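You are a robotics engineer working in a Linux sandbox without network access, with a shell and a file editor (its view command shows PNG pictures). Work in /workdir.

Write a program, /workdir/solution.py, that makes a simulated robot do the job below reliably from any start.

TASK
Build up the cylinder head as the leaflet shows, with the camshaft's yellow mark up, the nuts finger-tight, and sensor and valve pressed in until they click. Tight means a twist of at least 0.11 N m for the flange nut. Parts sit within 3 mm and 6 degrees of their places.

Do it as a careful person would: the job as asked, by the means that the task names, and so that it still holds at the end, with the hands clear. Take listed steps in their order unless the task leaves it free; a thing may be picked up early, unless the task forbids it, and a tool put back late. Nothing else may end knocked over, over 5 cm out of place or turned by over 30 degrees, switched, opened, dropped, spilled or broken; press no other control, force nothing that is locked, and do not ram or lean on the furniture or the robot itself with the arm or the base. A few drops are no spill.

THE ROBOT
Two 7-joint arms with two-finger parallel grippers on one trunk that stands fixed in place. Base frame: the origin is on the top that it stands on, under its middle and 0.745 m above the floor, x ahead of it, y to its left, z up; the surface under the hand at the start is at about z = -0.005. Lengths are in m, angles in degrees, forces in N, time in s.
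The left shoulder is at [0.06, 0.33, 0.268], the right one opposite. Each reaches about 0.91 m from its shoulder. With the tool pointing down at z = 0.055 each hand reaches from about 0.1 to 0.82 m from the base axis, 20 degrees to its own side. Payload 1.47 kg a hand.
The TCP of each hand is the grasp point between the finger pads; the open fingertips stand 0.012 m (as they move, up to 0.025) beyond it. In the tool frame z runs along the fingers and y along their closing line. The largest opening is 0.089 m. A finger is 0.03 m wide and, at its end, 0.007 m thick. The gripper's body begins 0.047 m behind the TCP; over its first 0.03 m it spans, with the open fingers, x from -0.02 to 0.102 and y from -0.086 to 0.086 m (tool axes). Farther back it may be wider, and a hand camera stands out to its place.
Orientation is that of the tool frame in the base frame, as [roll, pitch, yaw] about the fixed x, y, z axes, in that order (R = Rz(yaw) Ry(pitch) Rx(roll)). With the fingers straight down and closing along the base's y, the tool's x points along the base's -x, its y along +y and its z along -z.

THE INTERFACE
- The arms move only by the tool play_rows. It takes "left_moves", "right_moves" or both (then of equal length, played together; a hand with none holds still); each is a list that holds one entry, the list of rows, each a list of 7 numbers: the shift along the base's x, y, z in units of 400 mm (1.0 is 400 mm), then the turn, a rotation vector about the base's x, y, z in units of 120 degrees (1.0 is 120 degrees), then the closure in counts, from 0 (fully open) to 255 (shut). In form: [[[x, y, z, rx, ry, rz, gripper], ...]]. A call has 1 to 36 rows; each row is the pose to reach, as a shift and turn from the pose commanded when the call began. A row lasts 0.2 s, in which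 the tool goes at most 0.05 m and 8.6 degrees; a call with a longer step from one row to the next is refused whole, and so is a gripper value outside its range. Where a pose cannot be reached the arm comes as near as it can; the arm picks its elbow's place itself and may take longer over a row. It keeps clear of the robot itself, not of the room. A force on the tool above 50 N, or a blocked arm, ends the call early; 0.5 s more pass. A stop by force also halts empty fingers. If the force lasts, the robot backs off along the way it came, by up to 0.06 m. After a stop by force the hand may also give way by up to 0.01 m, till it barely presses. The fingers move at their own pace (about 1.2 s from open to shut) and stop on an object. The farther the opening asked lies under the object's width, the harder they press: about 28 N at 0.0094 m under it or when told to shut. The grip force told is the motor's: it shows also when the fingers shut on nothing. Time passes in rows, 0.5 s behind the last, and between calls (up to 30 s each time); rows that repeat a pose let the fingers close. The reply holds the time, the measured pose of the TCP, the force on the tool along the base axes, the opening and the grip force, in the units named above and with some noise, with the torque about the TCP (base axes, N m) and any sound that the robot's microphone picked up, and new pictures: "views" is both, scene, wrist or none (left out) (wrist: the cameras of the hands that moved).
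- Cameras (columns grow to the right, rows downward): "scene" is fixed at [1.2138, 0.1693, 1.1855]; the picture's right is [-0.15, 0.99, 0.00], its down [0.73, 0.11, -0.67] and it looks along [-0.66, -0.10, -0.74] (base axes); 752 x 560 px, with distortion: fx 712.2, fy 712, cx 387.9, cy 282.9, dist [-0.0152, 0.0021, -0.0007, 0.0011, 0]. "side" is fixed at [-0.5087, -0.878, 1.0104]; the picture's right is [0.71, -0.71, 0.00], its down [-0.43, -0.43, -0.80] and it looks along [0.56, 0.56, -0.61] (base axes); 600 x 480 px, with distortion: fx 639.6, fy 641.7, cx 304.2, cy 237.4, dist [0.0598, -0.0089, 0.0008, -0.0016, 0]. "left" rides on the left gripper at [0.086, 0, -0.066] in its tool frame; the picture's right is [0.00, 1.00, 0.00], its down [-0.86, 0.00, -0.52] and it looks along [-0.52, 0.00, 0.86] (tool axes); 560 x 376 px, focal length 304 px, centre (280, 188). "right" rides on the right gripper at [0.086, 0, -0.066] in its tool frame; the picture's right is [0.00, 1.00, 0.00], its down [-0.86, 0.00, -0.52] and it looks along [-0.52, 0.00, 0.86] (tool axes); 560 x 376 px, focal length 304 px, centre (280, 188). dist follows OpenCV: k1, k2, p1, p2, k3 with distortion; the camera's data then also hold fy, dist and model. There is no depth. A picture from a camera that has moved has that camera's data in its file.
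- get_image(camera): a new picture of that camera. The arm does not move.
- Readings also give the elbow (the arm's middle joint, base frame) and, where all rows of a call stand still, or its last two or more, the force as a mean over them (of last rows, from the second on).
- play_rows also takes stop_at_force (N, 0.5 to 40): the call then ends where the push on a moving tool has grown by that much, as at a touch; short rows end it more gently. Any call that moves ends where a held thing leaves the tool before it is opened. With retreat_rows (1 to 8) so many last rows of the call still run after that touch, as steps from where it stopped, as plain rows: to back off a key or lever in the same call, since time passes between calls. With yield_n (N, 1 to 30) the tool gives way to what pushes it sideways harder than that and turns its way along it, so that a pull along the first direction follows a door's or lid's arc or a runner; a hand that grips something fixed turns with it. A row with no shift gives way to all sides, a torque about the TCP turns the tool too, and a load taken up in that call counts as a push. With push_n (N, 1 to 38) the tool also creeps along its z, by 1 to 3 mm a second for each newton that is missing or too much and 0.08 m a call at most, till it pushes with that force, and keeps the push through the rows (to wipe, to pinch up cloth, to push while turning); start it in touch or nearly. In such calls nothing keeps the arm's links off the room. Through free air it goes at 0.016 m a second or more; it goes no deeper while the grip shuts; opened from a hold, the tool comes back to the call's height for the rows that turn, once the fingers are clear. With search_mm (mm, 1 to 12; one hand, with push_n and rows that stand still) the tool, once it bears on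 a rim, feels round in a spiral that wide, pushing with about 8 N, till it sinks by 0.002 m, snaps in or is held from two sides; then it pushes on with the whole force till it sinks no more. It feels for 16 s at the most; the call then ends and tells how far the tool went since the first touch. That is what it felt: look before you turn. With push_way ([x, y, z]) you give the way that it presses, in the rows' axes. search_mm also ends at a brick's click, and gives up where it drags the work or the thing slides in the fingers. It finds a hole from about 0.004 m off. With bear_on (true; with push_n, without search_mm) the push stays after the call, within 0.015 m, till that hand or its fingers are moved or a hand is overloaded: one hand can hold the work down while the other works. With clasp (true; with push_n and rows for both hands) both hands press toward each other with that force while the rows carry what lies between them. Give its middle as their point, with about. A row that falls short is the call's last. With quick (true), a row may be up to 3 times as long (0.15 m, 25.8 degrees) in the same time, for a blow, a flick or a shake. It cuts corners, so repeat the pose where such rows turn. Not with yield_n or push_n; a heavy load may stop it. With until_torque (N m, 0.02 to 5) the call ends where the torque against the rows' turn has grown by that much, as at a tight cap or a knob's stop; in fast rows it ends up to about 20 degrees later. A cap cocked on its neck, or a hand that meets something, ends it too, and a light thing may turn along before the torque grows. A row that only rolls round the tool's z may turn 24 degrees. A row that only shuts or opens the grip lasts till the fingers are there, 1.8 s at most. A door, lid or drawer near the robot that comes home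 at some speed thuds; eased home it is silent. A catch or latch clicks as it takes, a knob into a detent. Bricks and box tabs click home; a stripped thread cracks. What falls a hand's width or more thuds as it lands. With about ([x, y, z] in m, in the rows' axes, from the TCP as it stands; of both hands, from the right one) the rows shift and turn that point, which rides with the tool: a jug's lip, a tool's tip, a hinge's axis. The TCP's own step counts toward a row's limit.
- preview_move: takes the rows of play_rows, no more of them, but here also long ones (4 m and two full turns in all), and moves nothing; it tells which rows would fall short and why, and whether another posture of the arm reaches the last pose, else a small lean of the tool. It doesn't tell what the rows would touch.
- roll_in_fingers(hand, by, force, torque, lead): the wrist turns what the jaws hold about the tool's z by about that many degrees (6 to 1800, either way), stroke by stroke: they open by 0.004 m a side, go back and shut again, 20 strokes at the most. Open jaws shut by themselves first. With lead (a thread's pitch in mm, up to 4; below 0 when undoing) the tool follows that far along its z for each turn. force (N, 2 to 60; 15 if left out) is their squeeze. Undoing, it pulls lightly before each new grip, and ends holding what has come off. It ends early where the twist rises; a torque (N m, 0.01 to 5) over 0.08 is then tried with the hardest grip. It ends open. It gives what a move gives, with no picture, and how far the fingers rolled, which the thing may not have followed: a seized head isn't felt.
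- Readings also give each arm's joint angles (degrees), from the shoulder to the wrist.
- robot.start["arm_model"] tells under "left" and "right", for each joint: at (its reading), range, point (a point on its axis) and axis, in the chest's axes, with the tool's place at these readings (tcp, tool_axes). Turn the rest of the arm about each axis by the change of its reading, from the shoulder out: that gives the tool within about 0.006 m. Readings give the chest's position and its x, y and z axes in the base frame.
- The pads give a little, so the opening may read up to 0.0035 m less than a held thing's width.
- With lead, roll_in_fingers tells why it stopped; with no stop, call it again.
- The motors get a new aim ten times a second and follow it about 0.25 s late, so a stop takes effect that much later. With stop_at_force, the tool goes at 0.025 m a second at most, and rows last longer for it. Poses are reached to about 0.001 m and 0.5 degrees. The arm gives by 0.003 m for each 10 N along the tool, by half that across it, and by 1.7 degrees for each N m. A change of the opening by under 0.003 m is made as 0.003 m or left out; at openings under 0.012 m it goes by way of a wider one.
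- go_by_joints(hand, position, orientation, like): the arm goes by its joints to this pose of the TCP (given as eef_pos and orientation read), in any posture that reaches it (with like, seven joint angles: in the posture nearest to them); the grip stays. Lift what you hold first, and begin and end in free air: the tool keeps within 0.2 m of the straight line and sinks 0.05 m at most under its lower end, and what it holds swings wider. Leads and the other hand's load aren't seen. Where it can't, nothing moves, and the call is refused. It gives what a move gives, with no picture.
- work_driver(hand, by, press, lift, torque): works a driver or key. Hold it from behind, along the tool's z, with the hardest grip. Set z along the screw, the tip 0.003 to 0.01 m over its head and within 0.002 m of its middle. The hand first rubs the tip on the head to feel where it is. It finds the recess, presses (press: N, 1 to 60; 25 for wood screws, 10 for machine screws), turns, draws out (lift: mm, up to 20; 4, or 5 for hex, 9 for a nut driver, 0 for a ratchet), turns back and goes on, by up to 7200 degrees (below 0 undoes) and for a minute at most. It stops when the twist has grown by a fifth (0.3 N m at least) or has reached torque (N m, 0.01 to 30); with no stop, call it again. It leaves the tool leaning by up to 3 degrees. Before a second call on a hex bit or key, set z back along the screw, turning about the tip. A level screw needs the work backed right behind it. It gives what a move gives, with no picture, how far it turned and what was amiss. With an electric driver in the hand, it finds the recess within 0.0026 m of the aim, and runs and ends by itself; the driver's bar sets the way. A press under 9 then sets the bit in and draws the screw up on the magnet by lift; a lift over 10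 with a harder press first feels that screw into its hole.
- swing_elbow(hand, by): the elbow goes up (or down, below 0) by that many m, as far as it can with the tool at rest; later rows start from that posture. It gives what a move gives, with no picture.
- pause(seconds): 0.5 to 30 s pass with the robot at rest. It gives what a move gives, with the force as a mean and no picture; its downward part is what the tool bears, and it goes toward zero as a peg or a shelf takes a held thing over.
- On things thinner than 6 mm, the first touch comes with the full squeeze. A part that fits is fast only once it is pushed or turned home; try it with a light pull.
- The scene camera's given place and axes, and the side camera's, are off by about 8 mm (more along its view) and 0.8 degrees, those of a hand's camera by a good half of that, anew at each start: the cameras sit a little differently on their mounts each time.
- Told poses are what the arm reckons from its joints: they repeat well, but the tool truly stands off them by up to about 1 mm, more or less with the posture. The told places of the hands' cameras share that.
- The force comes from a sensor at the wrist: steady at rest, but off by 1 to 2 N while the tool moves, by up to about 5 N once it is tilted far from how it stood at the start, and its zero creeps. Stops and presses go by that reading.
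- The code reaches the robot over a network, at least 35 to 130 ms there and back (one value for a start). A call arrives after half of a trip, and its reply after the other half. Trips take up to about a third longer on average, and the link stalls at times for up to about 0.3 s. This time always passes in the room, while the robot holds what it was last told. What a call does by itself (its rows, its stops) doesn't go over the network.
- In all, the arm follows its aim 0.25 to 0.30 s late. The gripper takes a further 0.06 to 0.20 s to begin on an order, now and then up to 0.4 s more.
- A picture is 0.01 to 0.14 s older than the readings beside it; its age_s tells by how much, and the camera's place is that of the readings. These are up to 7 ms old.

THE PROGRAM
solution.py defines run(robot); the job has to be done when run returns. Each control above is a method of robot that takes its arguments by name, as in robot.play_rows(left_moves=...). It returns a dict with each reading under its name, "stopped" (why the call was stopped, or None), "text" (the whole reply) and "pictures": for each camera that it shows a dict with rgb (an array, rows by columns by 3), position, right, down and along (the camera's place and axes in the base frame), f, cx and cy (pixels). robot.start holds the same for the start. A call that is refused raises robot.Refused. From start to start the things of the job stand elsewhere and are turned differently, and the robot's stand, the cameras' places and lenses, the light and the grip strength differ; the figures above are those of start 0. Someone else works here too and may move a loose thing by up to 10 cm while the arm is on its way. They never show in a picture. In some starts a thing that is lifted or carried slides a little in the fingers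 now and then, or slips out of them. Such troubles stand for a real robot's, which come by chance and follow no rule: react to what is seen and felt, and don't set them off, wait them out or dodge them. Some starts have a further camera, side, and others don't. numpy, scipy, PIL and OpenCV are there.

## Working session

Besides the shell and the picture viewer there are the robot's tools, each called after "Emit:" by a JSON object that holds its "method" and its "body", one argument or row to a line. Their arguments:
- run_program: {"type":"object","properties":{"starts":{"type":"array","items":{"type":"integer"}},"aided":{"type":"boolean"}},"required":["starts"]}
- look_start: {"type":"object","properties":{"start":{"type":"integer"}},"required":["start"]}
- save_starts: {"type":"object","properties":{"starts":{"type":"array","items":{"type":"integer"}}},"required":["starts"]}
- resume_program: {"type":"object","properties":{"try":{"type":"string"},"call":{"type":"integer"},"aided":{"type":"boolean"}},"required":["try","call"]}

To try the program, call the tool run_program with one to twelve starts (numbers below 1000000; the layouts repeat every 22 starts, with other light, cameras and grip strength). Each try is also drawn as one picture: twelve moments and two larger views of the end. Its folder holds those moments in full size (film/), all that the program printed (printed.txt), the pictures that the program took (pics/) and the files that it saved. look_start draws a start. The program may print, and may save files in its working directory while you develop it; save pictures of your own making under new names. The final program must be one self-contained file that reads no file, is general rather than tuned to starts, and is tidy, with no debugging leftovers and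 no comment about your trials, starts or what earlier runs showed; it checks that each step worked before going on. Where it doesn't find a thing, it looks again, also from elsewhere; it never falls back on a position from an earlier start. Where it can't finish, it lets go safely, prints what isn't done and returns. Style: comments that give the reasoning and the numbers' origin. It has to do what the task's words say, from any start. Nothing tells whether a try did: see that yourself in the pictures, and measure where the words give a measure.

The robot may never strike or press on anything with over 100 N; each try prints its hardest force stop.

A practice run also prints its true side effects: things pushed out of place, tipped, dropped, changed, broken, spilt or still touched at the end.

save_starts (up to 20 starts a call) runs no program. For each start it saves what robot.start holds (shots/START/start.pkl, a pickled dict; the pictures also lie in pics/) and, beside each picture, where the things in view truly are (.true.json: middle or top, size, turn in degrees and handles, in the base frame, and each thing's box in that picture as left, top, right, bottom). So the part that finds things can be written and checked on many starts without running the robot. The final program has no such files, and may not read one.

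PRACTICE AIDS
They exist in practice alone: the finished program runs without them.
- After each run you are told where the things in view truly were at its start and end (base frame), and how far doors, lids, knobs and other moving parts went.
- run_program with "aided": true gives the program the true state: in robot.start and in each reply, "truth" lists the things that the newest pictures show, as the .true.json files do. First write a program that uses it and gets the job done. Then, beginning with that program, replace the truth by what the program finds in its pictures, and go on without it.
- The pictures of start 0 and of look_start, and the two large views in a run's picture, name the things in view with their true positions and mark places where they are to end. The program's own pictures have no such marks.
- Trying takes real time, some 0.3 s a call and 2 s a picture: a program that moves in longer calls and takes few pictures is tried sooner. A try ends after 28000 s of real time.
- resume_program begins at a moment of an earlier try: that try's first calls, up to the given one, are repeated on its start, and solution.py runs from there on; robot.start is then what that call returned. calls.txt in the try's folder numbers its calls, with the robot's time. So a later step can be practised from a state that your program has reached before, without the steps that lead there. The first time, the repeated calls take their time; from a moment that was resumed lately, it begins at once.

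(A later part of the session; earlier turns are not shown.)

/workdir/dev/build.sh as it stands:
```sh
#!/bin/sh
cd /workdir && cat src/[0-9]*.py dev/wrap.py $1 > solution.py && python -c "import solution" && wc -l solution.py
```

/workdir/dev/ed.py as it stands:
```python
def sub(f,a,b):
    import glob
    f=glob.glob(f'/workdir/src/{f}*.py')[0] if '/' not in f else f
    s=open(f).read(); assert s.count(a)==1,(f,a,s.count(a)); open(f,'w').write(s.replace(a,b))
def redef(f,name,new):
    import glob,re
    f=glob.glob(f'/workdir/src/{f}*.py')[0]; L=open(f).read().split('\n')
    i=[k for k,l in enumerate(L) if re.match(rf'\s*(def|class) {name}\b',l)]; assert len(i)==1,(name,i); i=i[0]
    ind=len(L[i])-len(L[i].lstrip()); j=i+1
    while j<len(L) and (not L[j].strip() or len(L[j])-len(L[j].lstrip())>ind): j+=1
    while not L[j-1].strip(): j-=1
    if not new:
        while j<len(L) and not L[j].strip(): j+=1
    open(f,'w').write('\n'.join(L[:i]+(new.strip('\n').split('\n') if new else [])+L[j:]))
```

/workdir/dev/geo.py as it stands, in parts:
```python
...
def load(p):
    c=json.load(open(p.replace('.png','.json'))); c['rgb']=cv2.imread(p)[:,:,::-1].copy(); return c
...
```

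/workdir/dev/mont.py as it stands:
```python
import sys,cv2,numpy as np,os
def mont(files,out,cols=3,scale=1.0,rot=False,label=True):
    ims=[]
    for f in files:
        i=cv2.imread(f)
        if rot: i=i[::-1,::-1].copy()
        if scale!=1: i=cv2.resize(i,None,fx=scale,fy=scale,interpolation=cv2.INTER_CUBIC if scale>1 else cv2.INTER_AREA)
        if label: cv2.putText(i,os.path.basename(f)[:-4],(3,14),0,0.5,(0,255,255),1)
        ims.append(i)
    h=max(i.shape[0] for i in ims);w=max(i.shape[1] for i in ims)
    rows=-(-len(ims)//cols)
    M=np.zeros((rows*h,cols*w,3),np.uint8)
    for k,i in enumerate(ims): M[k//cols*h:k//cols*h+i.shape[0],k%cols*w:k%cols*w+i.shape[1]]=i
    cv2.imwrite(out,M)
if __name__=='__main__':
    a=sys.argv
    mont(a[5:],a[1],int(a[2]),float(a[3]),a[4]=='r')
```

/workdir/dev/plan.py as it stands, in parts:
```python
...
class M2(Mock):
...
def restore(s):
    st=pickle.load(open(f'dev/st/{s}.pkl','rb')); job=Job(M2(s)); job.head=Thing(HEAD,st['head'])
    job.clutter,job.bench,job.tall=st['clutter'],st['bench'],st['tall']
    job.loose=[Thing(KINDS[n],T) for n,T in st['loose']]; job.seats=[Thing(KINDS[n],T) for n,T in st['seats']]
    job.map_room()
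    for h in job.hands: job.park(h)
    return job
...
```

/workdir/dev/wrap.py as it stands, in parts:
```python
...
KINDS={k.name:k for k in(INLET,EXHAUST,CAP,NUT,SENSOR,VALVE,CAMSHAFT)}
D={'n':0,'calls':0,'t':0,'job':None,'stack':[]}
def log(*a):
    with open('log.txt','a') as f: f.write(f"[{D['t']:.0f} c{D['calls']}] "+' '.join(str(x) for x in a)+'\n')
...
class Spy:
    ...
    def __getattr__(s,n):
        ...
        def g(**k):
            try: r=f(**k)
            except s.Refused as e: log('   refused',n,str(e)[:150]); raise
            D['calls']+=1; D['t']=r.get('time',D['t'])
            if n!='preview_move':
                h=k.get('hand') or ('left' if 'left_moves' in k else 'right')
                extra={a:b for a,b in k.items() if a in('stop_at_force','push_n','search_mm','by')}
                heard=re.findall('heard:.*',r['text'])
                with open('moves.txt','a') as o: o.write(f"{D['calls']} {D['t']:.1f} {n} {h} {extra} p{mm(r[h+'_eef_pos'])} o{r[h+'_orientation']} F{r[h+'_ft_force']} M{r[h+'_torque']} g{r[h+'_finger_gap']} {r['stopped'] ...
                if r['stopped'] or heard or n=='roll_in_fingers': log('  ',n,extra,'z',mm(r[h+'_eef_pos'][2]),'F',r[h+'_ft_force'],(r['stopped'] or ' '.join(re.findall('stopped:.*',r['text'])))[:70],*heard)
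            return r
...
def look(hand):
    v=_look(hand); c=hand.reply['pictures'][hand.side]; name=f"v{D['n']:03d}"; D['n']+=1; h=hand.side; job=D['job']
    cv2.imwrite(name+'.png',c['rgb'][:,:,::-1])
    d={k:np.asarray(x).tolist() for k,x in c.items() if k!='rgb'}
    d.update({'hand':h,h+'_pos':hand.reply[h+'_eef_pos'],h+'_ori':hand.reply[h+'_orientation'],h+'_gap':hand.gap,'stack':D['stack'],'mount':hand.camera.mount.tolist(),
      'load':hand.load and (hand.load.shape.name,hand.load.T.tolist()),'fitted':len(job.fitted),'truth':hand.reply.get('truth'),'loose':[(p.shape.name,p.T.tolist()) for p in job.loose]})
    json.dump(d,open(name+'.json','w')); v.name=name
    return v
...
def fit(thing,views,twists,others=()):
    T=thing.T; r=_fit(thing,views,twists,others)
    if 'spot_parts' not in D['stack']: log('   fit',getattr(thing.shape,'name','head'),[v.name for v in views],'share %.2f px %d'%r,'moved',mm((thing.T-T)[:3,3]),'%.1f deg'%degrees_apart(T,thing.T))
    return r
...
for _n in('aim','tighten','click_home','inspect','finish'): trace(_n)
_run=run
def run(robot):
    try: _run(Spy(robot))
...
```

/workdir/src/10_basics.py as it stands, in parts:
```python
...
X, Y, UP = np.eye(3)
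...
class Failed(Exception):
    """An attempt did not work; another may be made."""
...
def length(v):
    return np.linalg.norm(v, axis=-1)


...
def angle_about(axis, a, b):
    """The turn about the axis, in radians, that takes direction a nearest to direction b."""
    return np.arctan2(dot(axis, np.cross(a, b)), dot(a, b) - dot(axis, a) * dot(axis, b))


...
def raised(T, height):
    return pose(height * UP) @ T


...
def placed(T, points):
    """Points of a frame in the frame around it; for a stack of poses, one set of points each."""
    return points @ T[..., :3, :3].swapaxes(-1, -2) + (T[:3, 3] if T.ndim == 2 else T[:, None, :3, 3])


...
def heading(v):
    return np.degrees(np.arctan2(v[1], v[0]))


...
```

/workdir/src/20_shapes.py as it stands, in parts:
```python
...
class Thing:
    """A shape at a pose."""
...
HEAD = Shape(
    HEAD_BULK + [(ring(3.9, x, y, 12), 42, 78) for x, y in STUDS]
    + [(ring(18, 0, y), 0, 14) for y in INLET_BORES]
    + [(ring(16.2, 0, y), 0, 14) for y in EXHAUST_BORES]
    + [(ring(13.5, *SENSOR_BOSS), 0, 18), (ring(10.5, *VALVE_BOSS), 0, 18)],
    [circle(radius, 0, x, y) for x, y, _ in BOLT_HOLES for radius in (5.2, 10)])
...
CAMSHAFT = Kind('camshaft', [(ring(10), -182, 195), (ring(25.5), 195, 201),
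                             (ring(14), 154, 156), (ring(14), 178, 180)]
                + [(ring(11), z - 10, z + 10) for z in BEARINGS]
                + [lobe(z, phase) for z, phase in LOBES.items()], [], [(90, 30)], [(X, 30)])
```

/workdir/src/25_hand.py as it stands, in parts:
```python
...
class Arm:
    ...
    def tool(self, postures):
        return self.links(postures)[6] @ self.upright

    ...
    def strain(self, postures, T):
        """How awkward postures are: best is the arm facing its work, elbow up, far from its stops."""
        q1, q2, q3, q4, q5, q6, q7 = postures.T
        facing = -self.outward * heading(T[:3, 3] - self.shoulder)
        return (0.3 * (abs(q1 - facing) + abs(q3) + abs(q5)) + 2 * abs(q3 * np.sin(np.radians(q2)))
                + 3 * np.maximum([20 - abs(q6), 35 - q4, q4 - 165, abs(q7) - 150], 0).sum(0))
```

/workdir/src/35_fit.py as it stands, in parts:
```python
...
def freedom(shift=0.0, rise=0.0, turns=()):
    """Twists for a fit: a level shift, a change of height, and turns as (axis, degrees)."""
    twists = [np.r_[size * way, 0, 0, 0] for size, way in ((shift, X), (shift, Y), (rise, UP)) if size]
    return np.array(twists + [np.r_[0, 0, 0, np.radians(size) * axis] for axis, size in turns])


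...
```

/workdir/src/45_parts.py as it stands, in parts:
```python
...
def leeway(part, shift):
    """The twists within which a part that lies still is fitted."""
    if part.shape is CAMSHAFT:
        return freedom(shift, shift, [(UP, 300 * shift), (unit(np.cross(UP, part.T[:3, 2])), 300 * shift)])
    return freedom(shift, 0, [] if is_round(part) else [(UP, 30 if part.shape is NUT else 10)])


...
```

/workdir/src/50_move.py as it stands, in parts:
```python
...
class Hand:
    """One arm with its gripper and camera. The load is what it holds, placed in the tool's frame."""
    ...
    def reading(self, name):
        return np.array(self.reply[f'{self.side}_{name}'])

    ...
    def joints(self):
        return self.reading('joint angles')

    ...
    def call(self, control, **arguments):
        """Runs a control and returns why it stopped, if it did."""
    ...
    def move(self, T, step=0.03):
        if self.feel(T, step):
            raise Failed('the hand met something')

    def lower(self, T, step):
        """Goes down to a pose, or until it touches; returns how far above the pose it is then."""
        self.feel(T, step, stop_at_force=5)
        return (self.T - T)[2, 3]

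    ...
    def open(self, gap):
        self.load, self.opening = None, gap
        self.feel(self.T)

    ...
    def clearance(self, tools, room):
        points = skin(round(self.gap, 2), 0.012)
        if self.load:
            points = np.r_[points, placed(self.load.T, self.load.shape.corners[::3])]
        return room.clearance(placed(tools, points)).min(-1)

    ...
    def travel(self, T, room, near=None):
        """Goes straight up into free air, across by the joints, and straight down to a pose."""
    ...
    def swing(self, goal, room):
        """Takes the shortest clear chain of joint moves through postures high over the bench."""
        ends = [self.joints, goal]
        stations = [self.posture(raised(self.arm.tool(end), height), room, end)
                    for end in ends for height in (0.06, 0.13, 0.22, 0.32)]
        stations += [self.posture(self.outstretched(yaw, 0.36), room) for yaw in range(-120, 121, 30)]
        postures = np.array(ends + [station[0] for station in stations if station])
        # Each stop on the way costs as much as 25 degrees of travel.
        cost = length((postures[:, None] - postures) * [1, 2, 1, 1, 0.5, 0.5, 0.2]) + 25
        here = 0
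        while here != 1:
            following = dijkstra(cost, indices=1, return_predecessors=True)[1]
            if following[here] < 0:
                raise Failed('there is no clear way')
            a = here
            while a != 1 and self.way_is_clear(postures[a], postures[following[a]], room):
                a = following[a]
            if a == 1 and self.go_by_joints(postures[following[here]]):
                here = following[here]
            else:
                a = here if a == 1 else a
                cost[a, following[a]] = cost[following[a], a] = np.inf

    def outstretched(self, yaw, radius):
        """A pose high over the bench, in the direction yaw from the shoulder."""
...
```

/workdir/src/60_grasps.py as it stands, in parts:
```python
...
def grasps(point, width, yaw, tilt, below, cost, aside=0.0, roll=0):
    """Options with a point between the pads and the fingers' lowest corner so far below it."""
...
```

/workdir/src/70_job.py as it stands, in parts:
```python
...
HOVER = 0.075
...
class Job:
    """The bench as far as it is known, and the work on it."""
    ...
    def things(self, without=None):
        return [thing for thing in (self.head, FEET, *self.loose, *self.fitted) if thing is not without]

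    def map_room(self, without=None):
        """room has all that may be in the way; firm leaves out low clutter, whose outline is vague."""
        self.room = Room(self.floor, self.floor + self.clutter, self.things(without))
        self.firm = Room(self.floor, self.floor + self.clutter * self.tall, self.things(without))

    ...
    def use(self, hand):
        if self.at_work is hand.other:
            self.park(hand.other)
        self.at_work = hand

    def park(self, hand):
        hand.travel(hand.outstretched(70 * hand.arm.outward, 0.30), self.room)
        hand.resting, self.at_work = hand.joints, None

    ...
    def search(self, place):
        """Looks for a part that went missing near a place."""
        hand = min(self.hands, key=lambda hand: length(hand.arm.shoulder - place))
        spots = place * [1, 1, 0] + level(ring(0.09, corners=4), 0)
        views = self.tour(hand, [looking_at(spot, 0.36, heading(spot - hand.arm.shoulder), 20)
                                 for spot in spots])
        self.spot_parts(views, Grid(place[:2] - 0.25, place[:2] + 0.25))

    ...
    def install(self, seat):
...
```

```bash
cd /workdir && python dev/mont.py v/m.png 3 1 n runs/025_start1/v056.png runs/025_start5/v056.png runs/025_start10/v056.png runs/025_start1/v057.png runs/025_start5/v057.png runs/025_start10/v057.png runs/025_start7/v056.png runs/025_start7/v057.png runs/025_start7/v058.png; grep -h -E "^(35[89]|36[0-5]) " runs/025_start5/moves.txt | cut -c1-170; echo; grep -h -E "^(36[6-9]|37[0-3]) " runs/025_start10/moves.txt | cut -c1-170; echo; grep -h -E "^(38[2-9]) " runs/025_start7/moves.txt | cut -c1-170; sed -n '119,128p' runs/025_start1/calls.txt | cut -c1-250
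```

```text
358 541.4 play_rows left {} p[141.9, 11.5, 34.6] o[170.1, 1.2, -82.0] F[0.2, 0.4, -0.2] M[0.0, -0.06, 0.11] g0.0315 None []
360 544.3 play_rows left {} p[141.3, 10.9, 108.7] o[170.0, 0.8, -82.1] F[-0.7, 0.5, -7.9] M[0.13, -0.09, 0.01] g0.0315 None []
361 546.2 go_by_joints left {} p[376.0, 99.3, 284.6] o[170.2, -0.1, -94.0] F[-0.1, 0.1, -7.8] M[0.17, -0.03, -0.02] g0.03 None []
362 547.3 go_by_joints left {} p[375.2, 100.5, 226.3] o[169.2, -1.0, -95.2] F[-2.4, 6.3, -1.4] M[-0.37, 0.45, -0.65] g0.0312 None []
363 548.1 play_rows left {} p[375.1, 100.9, 225.1] o[169.3, -0.3, -94.9] F[-4.4, 8.6, 0.0] M[-0.28, 0.74, -0.96] g0.0312 None []
365 549.3 play_rows left {'stop_at_force': 5} p[375.4, 100.8, 224.8] o[169.1, -0.1, -95.2] F[-0.7, 1.3, -6.3] M[-0.03, 0.05, -0.13] g0.0312 stopped in row 2 (left hand): 

366 527.6 play_rows right {} p[218.6, 215.2, 32.0] o[179.6, 0.1, 79.0] F[2.0, 0.0, 0.5] M[-0.14, -0.11, 0.05] g0.0308 None []
368 529.7 play_rows right {} p[217.7, 214.5, 106.4] o[180.0, 0.1, 79.0] F[0.1, 0.2, -7.7] M[0.16, -0.03, -0.01] g0.0304 None []
369 531.0 go_by_joints right {} p[217.3, 215.1, 166.9] o[179.9, 0.3, 79.0] F[0.4, 0.7, -6.4] M[0.12, 0.0, 0.0] g0.0304 None []
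370 532.6 go_by_joints right {} p[402.2, 221.5, 223.6] o[-178.7, 1.9, 81.7] F[-5.7, 3.7, -7.3] M[0.3, 0.24, -1.35] g0.0337 None []
371 533.4 play_rows right {} p[403.0, 220.9, 225.7] o[179.8, 2.1, 83.7] F[-5.9, 3.6, -8.0] M[0.4, 0.31, -1.46] g0.0353 None []
373 535.8 play_rows right {'stop_at_force': 5} p[404.4, 219.5, 194.2] o[180.0, 3.5, 83.0] F[-3.3, 1.4, -6.4] M[-0.01, 0.11, -0.76] g0.0353 stopped in row 8 (right hand): 

382 553.0 play_rows left {} p[234.5, 9.7, 49.3] o[-179.7, 0.0, 86.8] F[-0.9, -0.3, 0.6] M[0.33, -0.14, 0.06] g0.0304 None []
384 555.0 play_rows left {} p[233.8, 10.6, 123.9] o[-179.7, -0.7, 86.8] F[-0.8, -0.2, -7.8] M[0.26, -0.13, 0.02] g0.0304 None []
385 556.6 go_by_joints left {} p[372.5, -14.6, 285.3] o[179.9, 0.0, 92.8] F[-0.4, -0.5, -7.5] M[0.28, -0.06, 0.02] g0.0304 None []
386 557.6 go_by_joints left {} p[372.3, -14.7, 225.1] o[179.9, 0.1, 92.8] F[-1.0, -0.2, -7.3] M[0.26, -0.1, 0.03] g0.0304 None []
387 558.4 play_rows left {} p[372.7, -14.6, 225.3] o[180.0, 0.1, 92.8] F[-0.7, -0.2, -7.4] M[0.25, -0.1, 0.03] g0.0304 None []
389 561.0 play_rows left {'stop_at_force': 5} p[372.5, -15.0, 177.3] o[-180.0, 0.1, 92.9] F[-0.7, -0.4, -7.6] M[0.28, -0.1, 0.03] g0.0304 None []
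119 181.0 s preview_move
120 182.6 s play_rows
121 183.9 s go_by_joints
122 185.6 s go_by_joints
123 187.1 s go_by_joints
124 188.9 s go_by_joints
125 190.7 s go_by_joints
126 191.9 s go_by_joints
127 193.5 s go_by_joints
128 196.4 s go_by_joints
```

View /workdir/v/m.png

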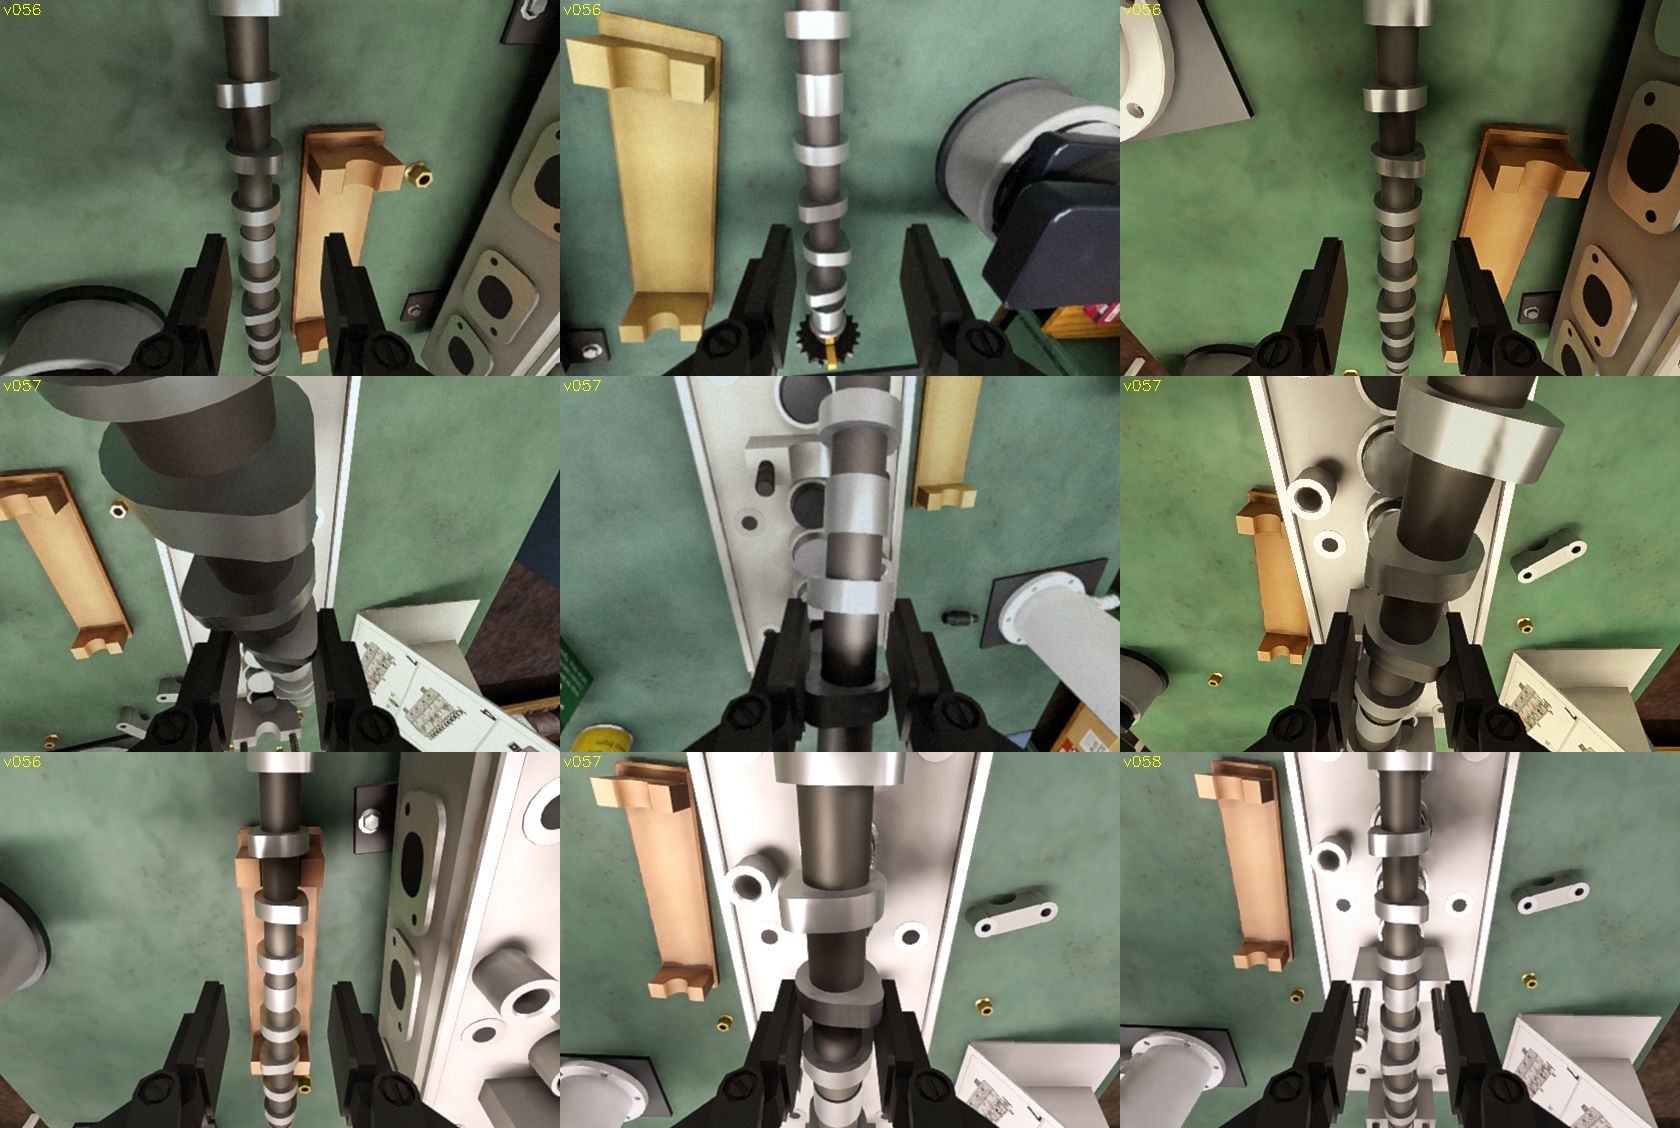

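```bash
cd /workdir && python - <<'EOF'
exec(open('dev/ed.py').read())
sub('dev/wrap.py',"log('   refused',n,str(e)[:150]); raise","log('   refused',n,str(e)[:30],'from',D.get(k.get('hand')),'to',np.round(k.get('like',0)).tolist()); raise")
sub('dev/wrap.py',"                extra={","                D[h]=np.round(r[h+'_joint angles']).tolist()\n                extra={")
sub('dev/wrap.py',"_run=run\n",'''def restore(robot,path):
    st=pickle.load(open('/workdir/runs/'+path,'rb')); n=int(re.search(r'start(\\d+)',path)[1])
    if 'arm_model' not in robot.start:
        s0=pickle.load(open(f'/workdir/shots/{n%22}/start.pkl','rb')); robot.start={**s0,**robot.start}
    job=D['job']=Job(robot); job.head=Thing(HEAD,st['head']); job.clutter,job.bench,job.tall=st['clutter'],st['bench'],st['tall']
    job.loose=[Thing(KINDS[n],T) for n,T in st['loose']]; job.seats=[Thing(KINDS[n],T) for n,T in st['seats']]; job.fitted=[job.seats[k] for k in st['fitted']]
    for h,c,r in zip(job.hands,st['cams'],st['resting']):
        h.camera.__dict__.update(c); h.resting=r
        if h.side==st['at_work']: job.at_work=h
    job.map_room(); return job
_run=run
''')
EOF
cat > dev/e1.py <<'EOF'
def _run(robot):
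    job=restore(robot,'025_start10/state08.pkl'); p=[p for p in job.loose if p.shape is CAMSHAFT][0]; hand=job.hands[1]
    job.use(hand); hand.open(.042); yaw=heading(p.T[:3,2])
    def tr(): return [{k:v for k,v in t.items() if k not in('name','box','size')} for t in hand.reply['truth'] if 'camshaft' in t['name']][:1]
    G=lambda roll,below:grasps(placed(p.T,.0475*UP),.03,heading(p.T[:3,2]),0,below,0,roll=roll)[0].T
    hand.travel(raised(G(0,.015),HOVER),job.room)
    for roll,below in ((0,.015),(5,.015),(-5,.015),(10,.015),(-10,.015),(0,.015)):
        hand.move(raised(G(0,.015),HOVER))
        fit(p,[hand.look()],np.r_[leeway(p,.005),freedom(turns=[(p.T[:3,2],15)])],job.things(p))
        T=G(roll,below); log('shaft roll',round(np.degrees(angle_about(p.T[:3,2],UP,p.T[:3,1])),1),'tool roll',round(np.degrees(angle_about(p.T[:3,2],UP,-T[:3,2])),1),tr())
        hand.move(raised(T,HOVER)); hand.lower(T,.005); hand.move(T); M0=hand.reading('torque'); hand.open(0); log(' gap',hand.gap,hand.reading('grip_force'))
        for h in (.02,.045,.045):
            hand.move(raised(T,h),.01); hand.look(); log('  h',h,'gap',hand.gap,'M',(hand.reading('torque')-M0).round(2),hand.reading('ft_force'),tr())
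            if h>.03: robot.pause(seconds=4)
        hand.lower(T,.005); hand.open(.042); hand.move(raised(T,HOVER))
EOF
dev/build.sh dev/e1.py
```

```text
1679 solution.py
```

Emit:
{"method": "resume_program", "body": {
  "try": "025_start10",
  "call": 353,
  "aided": true
}}

```text
start 10: the program crashed; ended at 513 s after 5 calls; force stops 1, the hardest at 63 N; side effects: none; picture: runs/026_start10/film.png
truly, at the start (base frame, m): exhaust tappet middle [0.295, 0.627, 0.007], turned -23.0 degrees; inlet tappet middle [0.342, 0.419, 0.007], turned -39.0 degrees; inlet tappet middle [0.498, 0.227, 0.007], turned -167.0 degrees; exhaust tappet middle [0.606, 0.192, 0.007], turned -35.0 degrees; exhaust tappet middle [0.654, 0.469, 0.007], turned 23.0 degrees; inlet tappet middle [0.394, 0.629, 0.007], turned -144.0 degrees; inlet tappet middle [0.199, 0.534, 0.007], turned -77.0 degrees; exhaust tappet middle [0.542, 0.545, 0.007], turned -64.0 degrees; camshaft middle [0.211, 0.176, 0.014], turned -101.0 degrees; bearing cap middle [0.284, -0.292, 0.007], turned -111.0 degrees; bearing cap middle [0.541, 0.136, 0.007], turned -59.0 degrees; bearing cap middle [0.383, -0.082, 0.007], turned 170.0 degrees; flange nut middle [0.314, -0.161, 0.0], turned 149.0 degrees; flange nut middle [0.305, -0.05, 0.0], turned -174.0 degrees; flange nut middle [0.536, 0.031, 0.0], turned -3.0 degrees; flange nut middle [0.121, -0.024, 0.0], turned -173.0 degrees
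truly, at the end (base frame, m): exhaust tappet middle [0.402, 0.202, 0.105], turned -75.0 degrees; inlet tappet middle [0.392, 0.108, 0.105], turned -30.0 degrees; inlet tappet middle [0.388, 0.072, 0.105], turned -82.0 degrees; exhaust tappet middle [0.384, 0.036, 0.105], turned -26.0 degrees; exhaust tappet middle [0.414, 0.309, 0.105], turned -44.0 degrees; inlet tappet middle [0.41, 0.273, 0.105], turned 176.0 degrees; inlet tappet middle [0.406, 0.237, 0.105], turned 67.0 degrees; exhaust tappet middle [0.396, 0.143, 0.105], turned 79.0 degrees; camshaft middle [0.211, 0.176, 0.014], turned -101.0 degrees; bearing cap middle [0.284, -0.292, 0.007], turned -111.0 degrees; bearing cap middle [0.541, 0.136, 0.007], turned -59.0 degrees; bearing cap middle [0.383, -0.082, 0.007], turned 170.0 degrees; flange nut middle [0.314, -0.161, 0.0], turned 149.0 degrees; flange nut middle [0.305, -0.05, 0.0], turned -174.0 degrees; flange nut middle [0.536, 0.031, 0.0], turned -3.0 degrees; flange nut middle [0.121, -0.024, 0.0], turned -173.0 degrees
Traceback (most recent call last):
  File "solution.py", line 1662, in run
    try: _run(Spy(robot))
         ~~~~^^^^^^^^^^^^
  File "solution.py", line 1670, in _run
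    hand.travel(raised(G(0,.015),HOVER),job.room)
    ~~~~~~~~~~~^^^^^^^^^^^^^^^^^^^^^^^^^^^^^^^^^^
  File "solution.py", line 1039, in travel
    self.swing(there[0], room)
    ~~~~~~~~~~^^^^^^^^^^^^^^^^
  File "solution.py", line 1059, in swing
    if a == 1 and self.go_by_joints(postures[following[here]]):
                  ~~~~~~~~~~~~~~~~~^^^^^^^^^^^^^^^^^^^^^^^^^^^
  File "solution.py", line 1087, in go_by_joints
    raise Failed('the arm was stopped on its way')
<run_path>.Failed: the arm was stopped on its way
```

```bash
cd /workdir && cut -c1-200 runs/026*/log.txt
```

```text
[513 c5]    go_by_joints {} z 196.1 F [-2.6, -0.4, 0.8] stopped (right hand): the force on the tool passed its limit at 63 N (
[513 c5] Traceback (most recent call last):
  File "solution.py", line 1662, in run
    try: _run(Spy(robot))
         ~~~~^^^^^^^^^^^^
  File "solution.py", line 1670, in _run
    hand.travel(raised(G(0,.015),HOVER),job.room)
    ~~~~~~~~~~~^^^^^^^^^^^^^^^^^^^^^^^^^^^^^^^^^^
  File "solution.py", line 1039, in travel
    self.swing(there[0], room)
    ~~~~~~~~~~^^^^^^^^^^^^^^^^
  File "solution.py", line 1059, in swing
    if a == 1 and self.go_by_joints(postures[following[here]]):
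                  ~~~~~~~~~~~~~~~~~^^^^^^^^^^^^^^^^^^^^^^^^^^^
  File "solution.py", line 1087, in go_by_joints
    raise Failed('the arm was stopped on its way')
<run_path>.Failed: the arm was stopped on its way
```

```bash
cd /workdir && cut -c1-150 runs/026*/moves.txt; grep -E "^(35[0-9]|360) " runs/025_start10/moves.txt | cut -c1-120; grep refused runs/025_start10/log.txt | head -3
```

```text
1 505.1 play_rows left {} p[414.4, 308.9, 226.1] o[179.6, 0.1, -96.5] F[0.1, 0.2, 0.6] M[-0.04, 0.01, -0.02] g0.0324 None []
2 508.0 go_by_joints left {} p[162.1, 612.2, 418.3] o[179.7, 0.0, 70.2] F[0.0, 0.0, 0.2] M[-0.02, 0.01, -0.01] g0.0324 None []
3 508.8 play_rows left {} p[162.5, 612.1, 417.9] o[-179.5, -0.1, 69.6] F[0.0, 0.1, 0.3] M[-0.03, 0.0, -0.02] g0.0324 None []
4 510.3 play_rows right {} p[163.0, -612.2, 417.9] o[-179.9, -0.3, -70.2] F[0.2, 0.5, -0.1] M[-0.06, 0.03, -0.01] g0.0425 None []
5 513.4 go_by_joints right {} p[333.7, 18.0, 196.1] o[-172.4, 19.1, 44.7] F[-2.6, -0.4, 0.8] M[-0.09, 0.11, -0.05] g0.0452 stopped (right hand): the f
350 503.6 play_rows left {} p[414.1, 308.9, 133.5] o[179.6, -0.1, -96.4] F[0.1, 0.0, 0.5] M[-0.01, 0.02, -0.02] g0.0324 
352 505.5 play_rows left {} p[413.8, 308.7, 205.4] o[179.6, -0.1, -96.4] F[0.2, -0.1, 0.3] M[-0.01, 0.02, -0.03] g0.0324
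353 506.5 play_rows left {} p[413.8, 308.7, 205.5] o[179.6, -0.1, -96.4] F[0.2, -0.1, 0.2] M[0.0, 0.02, -0.02] g0.0324 N
354 507.7 play_rows left {} p[414.4, 309.1, 225.6] o[179.6, -0.1, -96.4] F[0.2, 0.0, 0.5] M[-0.01, 0.03, -0.02] g0.0324 
355 510.6 go_by_joints left {} p[162.2, 612.7, 418.2] o[179.9, 0.1, 69.9] F[0.3, 0.0, 0.2] M[-0.02, 0.05, -0.02] g0.0324
356 511.4 play_rows left {} p[162.8, 611.2, 417.8] o[-179.8, -0.1, 70.1] F[-0.1, -0.4, 0.3] M[0.01, -0.01, -0.04] g0.032
357 512.8 play_rows right {} p[163.0, -612.4, 417.9] o[-180.0, -0.3, -69.9] F[0.2, 0.5, -0.1] M[-0.06, 0.02, -0.01] g0.0
358 517.5 go_by_joints right {} p[218.6, 214.1, 166.1] o[179.8, 0.0, 78.9] F[0.1, 0.4, -0.2] M[-0.05, 0.02, -0.01] g0.04
359 519.2 go_by_joints right {} p[218.4, 215.2, 106.5] o[179.8, 0.1, 78.9] F[0.0, 0.6, -0.3] M[-0.09, -0.02, 0.0] g0.042
360 520.1 play_rows right {} p[217.8, 214.0, 105.4] o[179.8, 0.0, 79.0] F[-0.1, 0.6, -0.2] M[-0.09, -0.02, 0.0] g0.0425 
[118 c85]    refused go_by_joints it found no way there; nothing moved
[120 c86]    refused go_by_joints it found no way there; nothing moved
[122 c87]    refused go_by_joints it found no way there; nothing moved
```

```bash
cd /workdir && cat >> dev/plan.py <<'EOF'
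def load_state(path):
    st=pickle.load(open('/workdir/runs/'+path,'rb')); n=int(re.search(r'start(\d+)',path)[1])
    job=Job(M2(n%22)); job.head=Thing(HEAD,st['head']); job.clutter,job.bench,job.tall=st['clutter'],st['bench'],st['tall']
    job.loose=[Thing(KINDS[n],T) for n,T in st['loose']]; job.seats=[Thing(KINDS[n],T) for n,T in st['seats']]; job.fitted=[job.seats[k] for k in st['fitted']]
    for h,c in zip(job.hands,st['cams']): h.camera.__dict__.update(c)
    job.map_room()
    for h in job.hands: job.park(h)
    return job
EOF
cat > /tmp/d5.py <<'EOF'
__name__='x'; import sys; sys.argv=['x','0']
exec(open('dev/plan.py').read())
job=load_state('025_start10/state08.pkl'); p=[p for p in job.loose if p.shape is CAMSHAFT][0]; hand=job.hands[1]; hand.open(.042)
T=raised(grasps(placed(p.T,.0475*UP),.03,heading(p.T[:3,2]),0,.015,0)[0].T,HOVER)
o=Hand.go_by_joints
def g(h,q,*a):
    Q=np.linspace(h.joints,q,21); P=h.arm.tool(Q); print(h.joints.round(),q.round())
    for t,c in list(zip(P,h.clearance(P,job.room)))[8:]: print((t[:3,3]*1e3).round(),Rot.from_matrix(t[:3,:3]).as_euler('xyz',True).round(),round(c*1e3))
    sys.exit()
Hand.go_by_joints=g
hand.travel(T,job.room)
EOF
python /tmp/d5.py
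```

```text
[-70. -31.   0. 114.   0.  97.   0.] [73. 22.  1. 99. -0. 58. -5.]
[ 477. -423.  346.] [180.   0. -10.] 80
[ 500. -371.  333.] [180.   0.  -3.] 80
[ 516. -315.  320.] [180.   0.   4.] 55
[ 524. -256.  307.] [180.   0.  12.] 35
[ 524. -195.  293.] [180.   0.  19.] 20
[ 515. -133.  278.] [180.   0.  27.] 28
[497. -71. 263.] [180.   0.  34.] 35
[470. -11. 247.] [180.   0.  42.] 59
[435.  45. 231.] [180.   0.  49.] 45
[391.  97. 214.] [180.   0.  57.] 42
[340. 143. 196.] [180.   0.  64.] 20
[282. 183. 178.] [180.  -0.  72.] 44
[218. 215. 160.] [180.  -0.  79.] 80
```

```bash
cd /workdir && grep -E "^(12[0-9]) " runs/025_start1/moves.txt | cut -c1-90; grep -m1 brought runs/025_start1/log.txt; grep -E "^(36[0-9]) " runs/025_start1/moves.txt | cut -c1-90; grep -E "^(67[5-9]|68[0-3]) " runs/025_start7/moves.txt | cut -c1-90; python - <<'EOF'
import pickle
print(pickle.load(open('/workdir/shots/1/start.pkl','rb'))['arm_model']['left']['range'])
EOF
```

```text
120 182.6 play_rows left {} p[271.6, 369.2, 108.2] o[179.8, 0.1, -59.6] F[-0.2, -0.1, -0.2
121 183.9 go_by_joints left {} p[271.6, 369.2, 169.0] o[179.8, 0.1, -59.7] F[-0.1, -0.1, -
122 185.6 go_by_joints left {} p[492.5, 237.0, 249.2] o[-163.4, -41.8, -37.6] F[-0.5, -0.4
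123 187.1 go_by_joints left {} p[492.6, 237.9, 309.9] o[-163.2, -41.6, -37.7] F[-0.3, -0.4
124 188.9 go_by_joints left {} p[573.5, 143.3, 415.8] o[143.1, -61.8, 26.0] F[0.6, -0.2, -
125 190.7 go_by_joints left {} p[592.2, 135.8, 520.3] o[129.5, -71.0, 42.1] F[0.4, 0.8, -1
126 191.9 go_by_joints left {} p[593.7, 145.6, 593.2] o[123.1, -72.4, 51.9] F[0.9, 0.1, -1
127 193.5 go_by_joints left {} p[573.6, 143.2, 635.2] o[142.9, -61.9, 26.0] F[0.8, -0.3, -
128 196.4 go_by_joints left {} p[361.7, -33.5, 205.5] o[-179.9, 0.1, -111.4] F[-0.2, -0.2,
129 197.2 play_rows left {} p[361.9, -33.3, 206.0] o[-179.9, 0.1, -111.4] F[-0.1, -0.3, -0
[205 c134]    brought yaw -111 lean 0 off [0.3, 0.1, 0.4] J [47.0, 8.0, 3.0, 125.0, -1.0, 48.0, -61.0]
360 519.3 play_rows left {} p[140.0, 131.1, 103.9] o[170.2, 0.3, 85.8] F[-0.2, -0.2, -6.7]
361 520.9 go_by_joints left {} p[140.3, 131.1, 234.2] o[169.9, 0.3, 85.8] F[-0.5, -0.5, -6
362 522.8 go_by_joints left {} p[337.2, 23.4, 313.4] o[138.3, 31.7, 83.0] F[0.3, -0.7, -7.
363 525.1 go_by_joints left {} p[337.1, 23.8, 443.0] o[138.6, 31.7, 83.3] F[0.9, -1.4, -6.
364 526.7 go_by_joints left {} p[440.7, 0.5, 515.0] o[109.3, 42.3, 65.2] F[1.6, -1.2, -7.5
365 529.9 go_by_joints left {} p[441.2, 1.1, 575.6] o[109.6, 42.4, 65.6] F[1.7, -1.5, -7.5
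366 531.4 go_by_joints left {} p[472.6, -19.6, 605.2] o[94.3, 40.7, 47.8] F[2.3, -2.5, -8.
367 533.0 go_by_joints left {} p[460.0, -49.8, 574.1] o[100.1, 37.9, 40.6] F[2.6, -1.6, -6
368 534.3 go_by_joints left {} p[432.2, -58.5, 476.3] o[122.8, 35.4, 47.0] F[1.9, -2.2, -6
369 536.1 go_by_joints left {} p[376.0, 115.3, 225.9] o[169.9, 2.6, 83.5] F[-1.4, -2.4, -3
675 1866.8 play_rows left {} p[367.6, 419.4, 101.2] o[-179.9, -45.5, 50.5] F[-1.7, -0.7, -
676 1868.8 go_by_joints left {} p[367.4, 419.1, 231.9] o[-179.9, -45.4, 50.5] F[-1.9, -0.7
677 1870.7 go_by_joints left {} p[523.8, 162.0, 274.7] o[170.2, -52.9, -2.5] F[-1.9, -0.4,
678 1873.1 go_by_joints left {} p[476.9, -21.5, 346.2] o[152.1, -49.6, -18.5] F[-1.6, -0.3
679 1874.4 go_by_joints left {} p[360.3, -103.9, 383.8] o[153.7, -38.2, -44.0] F[-1.7, -0.
680 1876.3 go_by_joints left {} p[239.9, 18.4, 418.2] o[-179.8, 0.0, -60.2] F[-1.9, -0.4, 
681 1878.8 go_by_joints left {} p[305.9, 17.5, 212.0] o[179.9, 44.7, -177.2] F[-1.9, -0.7,
682 1879.6 play_rows left {} p[306.9, 17.3, 211.9] o[-180.0, 45.2, -177.0] F[-1.8, -0.4, -
[[-175.0, 175.0], [-116.0, 118.0], [-175.0, 175.0], [-3.0, 181.0], [-175.0, 175.0], [-95.0, 178.0], [-175.0, 175.0]]
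```

```bash
cd /workdir && cat > /tmp/d5.py <<'EOF'
__name__='x'; import sys; sys.argv=['x','0']
exec(open('dev/plan.py').read())
o=Hand.go_by_joints
def g(h,q,*a):
    if not a: print('    J',h.side,h.joints.round(),q.round())
    return o(h,q,*a)
for f in ('025_start1/state00.pkl','025_start1/state08.pkl','025_start7/state18.pkl'):
    Hand.go_by_joints=o; job=load_state(f); Hand.go_by_joints=g
    job.install(job.seats[len(job.fitted)])
EOF
python /tmp/d5.py; grep -E "^(8[3-9]) " runs/025_start10/moves.txt | cut -c1-90; grep -c refused runs/025*/log.txt
```

```text
  pick inlet tappet [0.271 0.369 0.005] left yaw -60 lean 0 open+ 12 crowd 0
    J left [-70. -31.  -0. 114.  -0.  97.   0.] [ -46.  -10.   32.  148. -172.  -41.   99.]
    J left [ -46.  -10.   32.  148. -172.  -41.   99.] [ -44.  -23.   24.  136. -170.  -66.   94.]
    J left [ -44.  -23.   24.  136. -170.  -66.   94.] [ 46.   2.   5. 119.  -0.  60. 149.]
  into yaw 99 lean 0 crowd 27 [ 49.   8.   1. 125.  -0.  47. 149.] cpu 3
  pick camshaft [0.139 0.084 0.011] right yaw -94 lean 15 open+ 7 crowd 79
    J right [-70. -31.  -0. 114.  -0.  97.   0.] [  84.    4.    2.  124.  -19.   53. -168.]
    J right [  84.    4.    2.  124.  -19.   53. -168.] [  83.   10.    3.  127.  -22.   45. -164.]
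    J right [  83.   10.    3.  127.  -22.   45. -164.] [  84.    4.    2.  124.  -19.   53. -168.]
    J right [  84.    4.    2.  124.  -19.   53. -168.] [ 60. -20.  -0. 106.  -0.  94.   0.]
    J right [ 60. -20.  -0. 106.  -0.  94.   0.] [ 62.  48.  -0.  49. 165. -80. -20.]
  into yaw -96 lean -15 crowd 4 [ 63.  48.  -2.  61. 166. -68. -17.] cpu 5
  pick valve [0.377 0.431 0.005] left yaw 51 lean -45 open+ 12 crowd 0
    J left [-70. -31.   0. 114.   0.  97.   0.] [  7.   6.  21. 168.  85. -46.  -9.]
    J left [  7.   6.  21. 168.  85. -46.  -9.] [ 30. -20.   0. 106.   0.  94.   0.]
    J left [ 30. -20.   0. 106.   0.  94.   0.] [ 66.   6.   7. 118. -38.  85. -45.]
  into yaw -132 lean 45 crowd 0 [ 65.  13.   8. 122. -41.  76. -38.] cpu 6
    J left [ 70.   6.   3. 118. -38.  84. -45.] [ 47. -12.   2. 127.   1.  65. 139.]
83 116.3 play_rows right {} p[440.3, 94.9, 188.6] o[179.6, 14.9, 14.2] F[-0.2, 0.3, 0.1] M
84 117.1 play_rows right {} p[440.4, 95.0, 188.7] o[179.7, 14.9, 14.2] F[-0.3, 0.2, 0.1] M
85 118.3 go_by_joints right {} p[440.5, 95.0, 248.5] o[179.7, 14.9, 14.2] F[0.0, 0.2, 0.2]
86 120.2 go_by_joints right {} p[390.1, 111.7, 205.4] o[151.6, -12.1, -16.6] F[0.0, 0.1, -
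87 121.6 go_by_joints right {} p[369.3, 127.3, 202.1] o[154.5, -35.4, -29.2] F[-0.2, 0.2, 
88 125.3 go_by_joints right {} p[162.0, -611.5, 418.1] o[-179.9, 0.2, -69.9] F[-0.1, 0.2, 
89 126.1 play_rows right {} p[163.0, -612.4, 417.9] o[-180.0, -0.3, -69.9] F[0.0, 0.4, 0.0
runs/025_start1/log.txt:46
runs/025_start10/log.txt:15
runs/025_start5/log.txt:88
runs/025_start7/log.txt:102
```

```bash
cd /workdir && python - <<'EOF'
exec(open('dev/ed.py').read())
redef('50','go_by_joints','''
    def go_by_joints(self, goal):
        """Turns all joints evenly to a posture; returns whether the controller agreed.

        On a wide or sagging arc it would seek a way of its own, blind to the room, so such arcs
        are cut into pieces. It does not stop where the wrist is straight.
        """
        def in_one_piece(points):
            bulge = length(points - np.linspace(points[0], points[-1], len(points))).max()
            return bulge < 0.17 and points[:, 2].min() > points[[0, -1], 2].min() - 0.035

        postures = np.linspace(self.joints, goal, 33)
        while len(postures) > 1:
            tools, last = self.arm.tool(postures), len(postures) - 1
            end = max((k for k in range(1, last + 1) if in_one_piece(tools[:k + 1, :3, 3])
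                       and (k == last or abs(postures[k, 5]) > 20)), default=1)
            try:
                stopped = self.call(
                    'go_by_joints', hand=self.side, position=tools[end, :3, 3].tolist(),
                    orientation=Rot.from_matrix(tools[end, :3, :3]).as_euler('xyz', True).tolist(),
                    like=postures[end].tolist())
            except self.robot.Refused:
                return False
            if stopped:
                raise Failed('the arm was stopped on its way')
            postures = postures[end:]
        return True
''')
sub('50','''                cost[a, following[a]] = cost[following[a], a] = np.inf
''','''                cost[a, following[a]] = cost[following[a], a] = np.inf
                postures[here] = self.joints
''')
sub('25','''        """How awkward postures are: best is the arm facing its work, elbow up, far from its stops."""''','''        """How awkward postures are. Best is the arm facing its work, with the elbow up, the wrist
        bent the usual way and all joints far from their stops."""''')
sub('25','''                + 3 * np.maximum([20''','''                + 70 * (q6 < 0) + 3 * np.maximum([20''')
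EOF
dev/build.sh dev/e1.py
```

```text
1693 solution.py
```

Emit:
{"method": "resume_program", "body": {
  "try": "025_start10",
  "call": 353,
  "aided": true
}}

```text
start 10: the program crashed; ended at 577 s after 54 calls; force stops 0; side effects: none; picture: runs/027_start10/film.png
truly, at the start (base frame, m): exhaust tappet middle [0.295, 0.627, 0.007], turned -23.0 degrees; inlet tappet middle [0.342, 0.419, 0.007], turned -39.0 degrees; inlet tappet middle [0.498, 0.227, 0.007], turned -167.0 degrees; exhaust tappet middle [0.606, 0.192, 0.007], turned -35.0 degrees; exhaust tappet middle [0.654, 0.469, 0.007], turned 23.0 degrees; inlet tappet middle [0.394, 0.629, 0.007], turned -144.0 degrees; inlet tappet middle [0.199, 0.534, 0.007], turned -77.0 degrees; exhaust tappet middle [0.542, 0.545, 0.007], turned -64.0 degrees; camshaft middle [0.211, 0.176, 0.014], turned -101.0 degrees; bearing cap middle [0.284, -0.292, 0.007], turned -111.0 degrees; bearing cap middle [0.541, 0.136, 0.007], turned -59.0 degrees; bearing cap middle [0.383, -0.082, 0.007], turned 170.0 degrees; flange nut middle [0.314, -0.161, 0.0], turned 149.0 degrees; flange nut middle [0.305, -0.05, 0.0], turned -174.0 degrees; flange nut middle [0.536, 0.031, 0.0], turned -3.0 degrees; flange nut middle [0.121, -0.024, 0.0], turned -173.0 degrees
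truly, at the end (base frame, m): exhaust tappet middle [0.402, 0.202, 0.105], turned -75.0 degrees; inlet tappet middle [0.392, 0.108, 0.105], turned -30.0 degrees; inlet tappet middle [0.388, 0.072, 0.105], turned -82.0 degrees; exhaust tappet middle [0.384, 0.036, 0.105], turned -26.0 degrees; exhaust tappet middle [0.414, 0.309, 0.105], turned -44.0 degrees; inlet tappet middle [0.41, 0.273, 0.105], turned 176.0 degrees; inlet tappet middle [0.406, 0.237, 0.105], turned 67.0 degrees; exhaust tappet middle [0.396, 0.143, 0.105], turned 79.0 degrees; camshaft middle [0.207, 0.176, 0.015], turned -101.0 degrees; bearing cap middle [0.284, -0.292, 0.007], turned -111.0 degrees; bearing cap middle [0.541, 0.136, 0.007], turned -59.0 degrees; bearing cap middle [0.383, -0.082, 0.007], turned 170.0 degrees; flange nut middle [0.314, -0.161, 0.0], turned 149.0 degrees; flange nut middle [0.305, -0.05, 0.0], turned -174.0 degrees; flange nut middle [0.536, 0.031, 0.0], turned -3.0 degrees; flange nut middle [0.121, -0.024, 0.0], turned -173.0 degrees
Traceback (most recent call last):
  File "solution.py", line 1676, in run
    try: _run(Spy(robot))
         ~~~~^^^^^^^^^^^^
  File "solution.py", line 1689, in _run
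    hand.move(raised(T,HOVER)); hand.lower(T,.005); hand.move(T); M0=hand.reading('torque'); hand.open(0); log(' gap',hand.gap,hand.reading('grip_force'))
                                ~~~~~~~~~~^^^^^^^^
  File "solution.py", line 962, in lower
    self.feel(T, step, stop_at_force=5)
    ~~~~~~~~~^^^^^^^^^^^^^^^^^^^^^^^^^^
  File "solution.py", line 953, in feel
    raise Failed('the arm cannot go straight there')
<run_path>.Failed: the arm cannot go straight there
```

```bash
cd /workdir && cut -c1-200 runs/027*/log.txt
```

```text
[518 c10]    fit camshaft ['v000'] share 0.69 px 1785 moved [0.4, 0.4, 1.0] 1.3 deg
[518 c10] shaft roll -1.3 tool roll -0.0 [{'centre': [0.211, 0.176, 0.014], 'yaw': -101.0, 'tilt': 4, 'foot_top_z': [-0.021, 0.05]}]
[525 c15]  gap 0.0308 27.9
[527 c17]   h 0.02 gap 0.0308 M [ 0.18 -0.07 -0.03] [ 0.1  0.4 -7.3] [{'centre': [0.209, 0.176, 0.034], 'yaw': -102.0, 'tilt': 5, 'foot_top_z': [-0.002, 0.07]}]
[529 c20]   h 0.045 gap 0.0308 M [ 0.18 -0.09 -0.02] [ 0.   0.5 -7.4] [{'centre': [0.21, 0.177, 0.054], 'yaw': -103.0, 'tilt': 13, 'foot_top_z': [-0.016, 0.125]}]
[535 c23]   h 0.045 gap 0.0308 M [ 0.16 -0.05 -0.02] [ 0.2  0.6 -7.6] [{'centre': [0.21, 0.176, 0.055], 'yaw': -103.0, 'tilt': 14, 'foot_top_z': [-0.017, 0.126]}]
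[547 c31]    fit camshaft ['v004'] share 0.66 px 1763 moved [-2.0, -0.5, -0.6] 4.5 deg
[547 c31] shaft roll -5.8 tool roll 5.0 [{'centre': [0.209, 0.176, 0.015], 'yaw': -101.0, 'tilt': 5, 'foot_top_z': [-0.021, 0.05]}]
[554 c36]  gap 0.0317 27.5
[556 c38]   h 0.02 gap 0.0317 M [ 0.2  -0.05 -0.01] [ 0.2  0.3 -7.5] [{'centre': [0.207, 0.175, 0.034], 'yaw': -102.0, 'tilt': 4, 'foot_top_z': [-0.003, 0.07]}]
[558 c41]   h 0.045 gap 0.0317 M [ 0.19 -0.04  0.  ] [ 0.2  0.3 -7.5] [{'centre': [0.207, 0.176, 0.06], 'yaw': -102.0, 'tilt': 4, 'foot_top_z': [0.025, 0.096]}]
[564 c44]   h 0.045 gap 0.0311 M [-0.04  0.03 -0.06] [-0.2  0.2 -6.6] [{'centre': [0.206, 0.177, 0.053], 'yaw': -105.0, 'tilt': 15, 'foot_top_z': [-0.023, 0.129]}]
[576 c52]    fit camshaft ['v008'] share 0.58 px 1827 moved [-2.6, -2.1, -1.8] 1.5 deg
[576 c52] shaft roll -4.5 tool roll -5.0 [{'centre': [0.207, 0.176, 0.015], 'yaw': -101.0, 'tilt': 5, 'foot_top_z': [-0.021, 0.05]}]
[576 c54] Traceback (most recent call last):
  File "solution.py", line 1676, in run
    try: _run(Spy(robot))
         ~~~~^^^^^^^^^^^^
  File "solution.py", line 1689, in _run
    hand.move(raised(T,HOVER)); hand.lower(T,.005); hand.move(T); M0=hand.reading('torque'); hand.open(0); log(' gap',hand.gap,hand.reading('grip_force'))
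                                ~~~~~~~~~~^^^^^^^^
  File "solution.py", line 962, in lower
    self.feel(T, step, stop_at_force=5)
    ~~~~~~~~~^^^^^^^^^^^^^^^^^^^^^^^^^^
  File "solution.py", line 953, in feel
    raise Failed('the arm cannot go straight there')
<run_path>.Failed: the arm cannot go straight there
```

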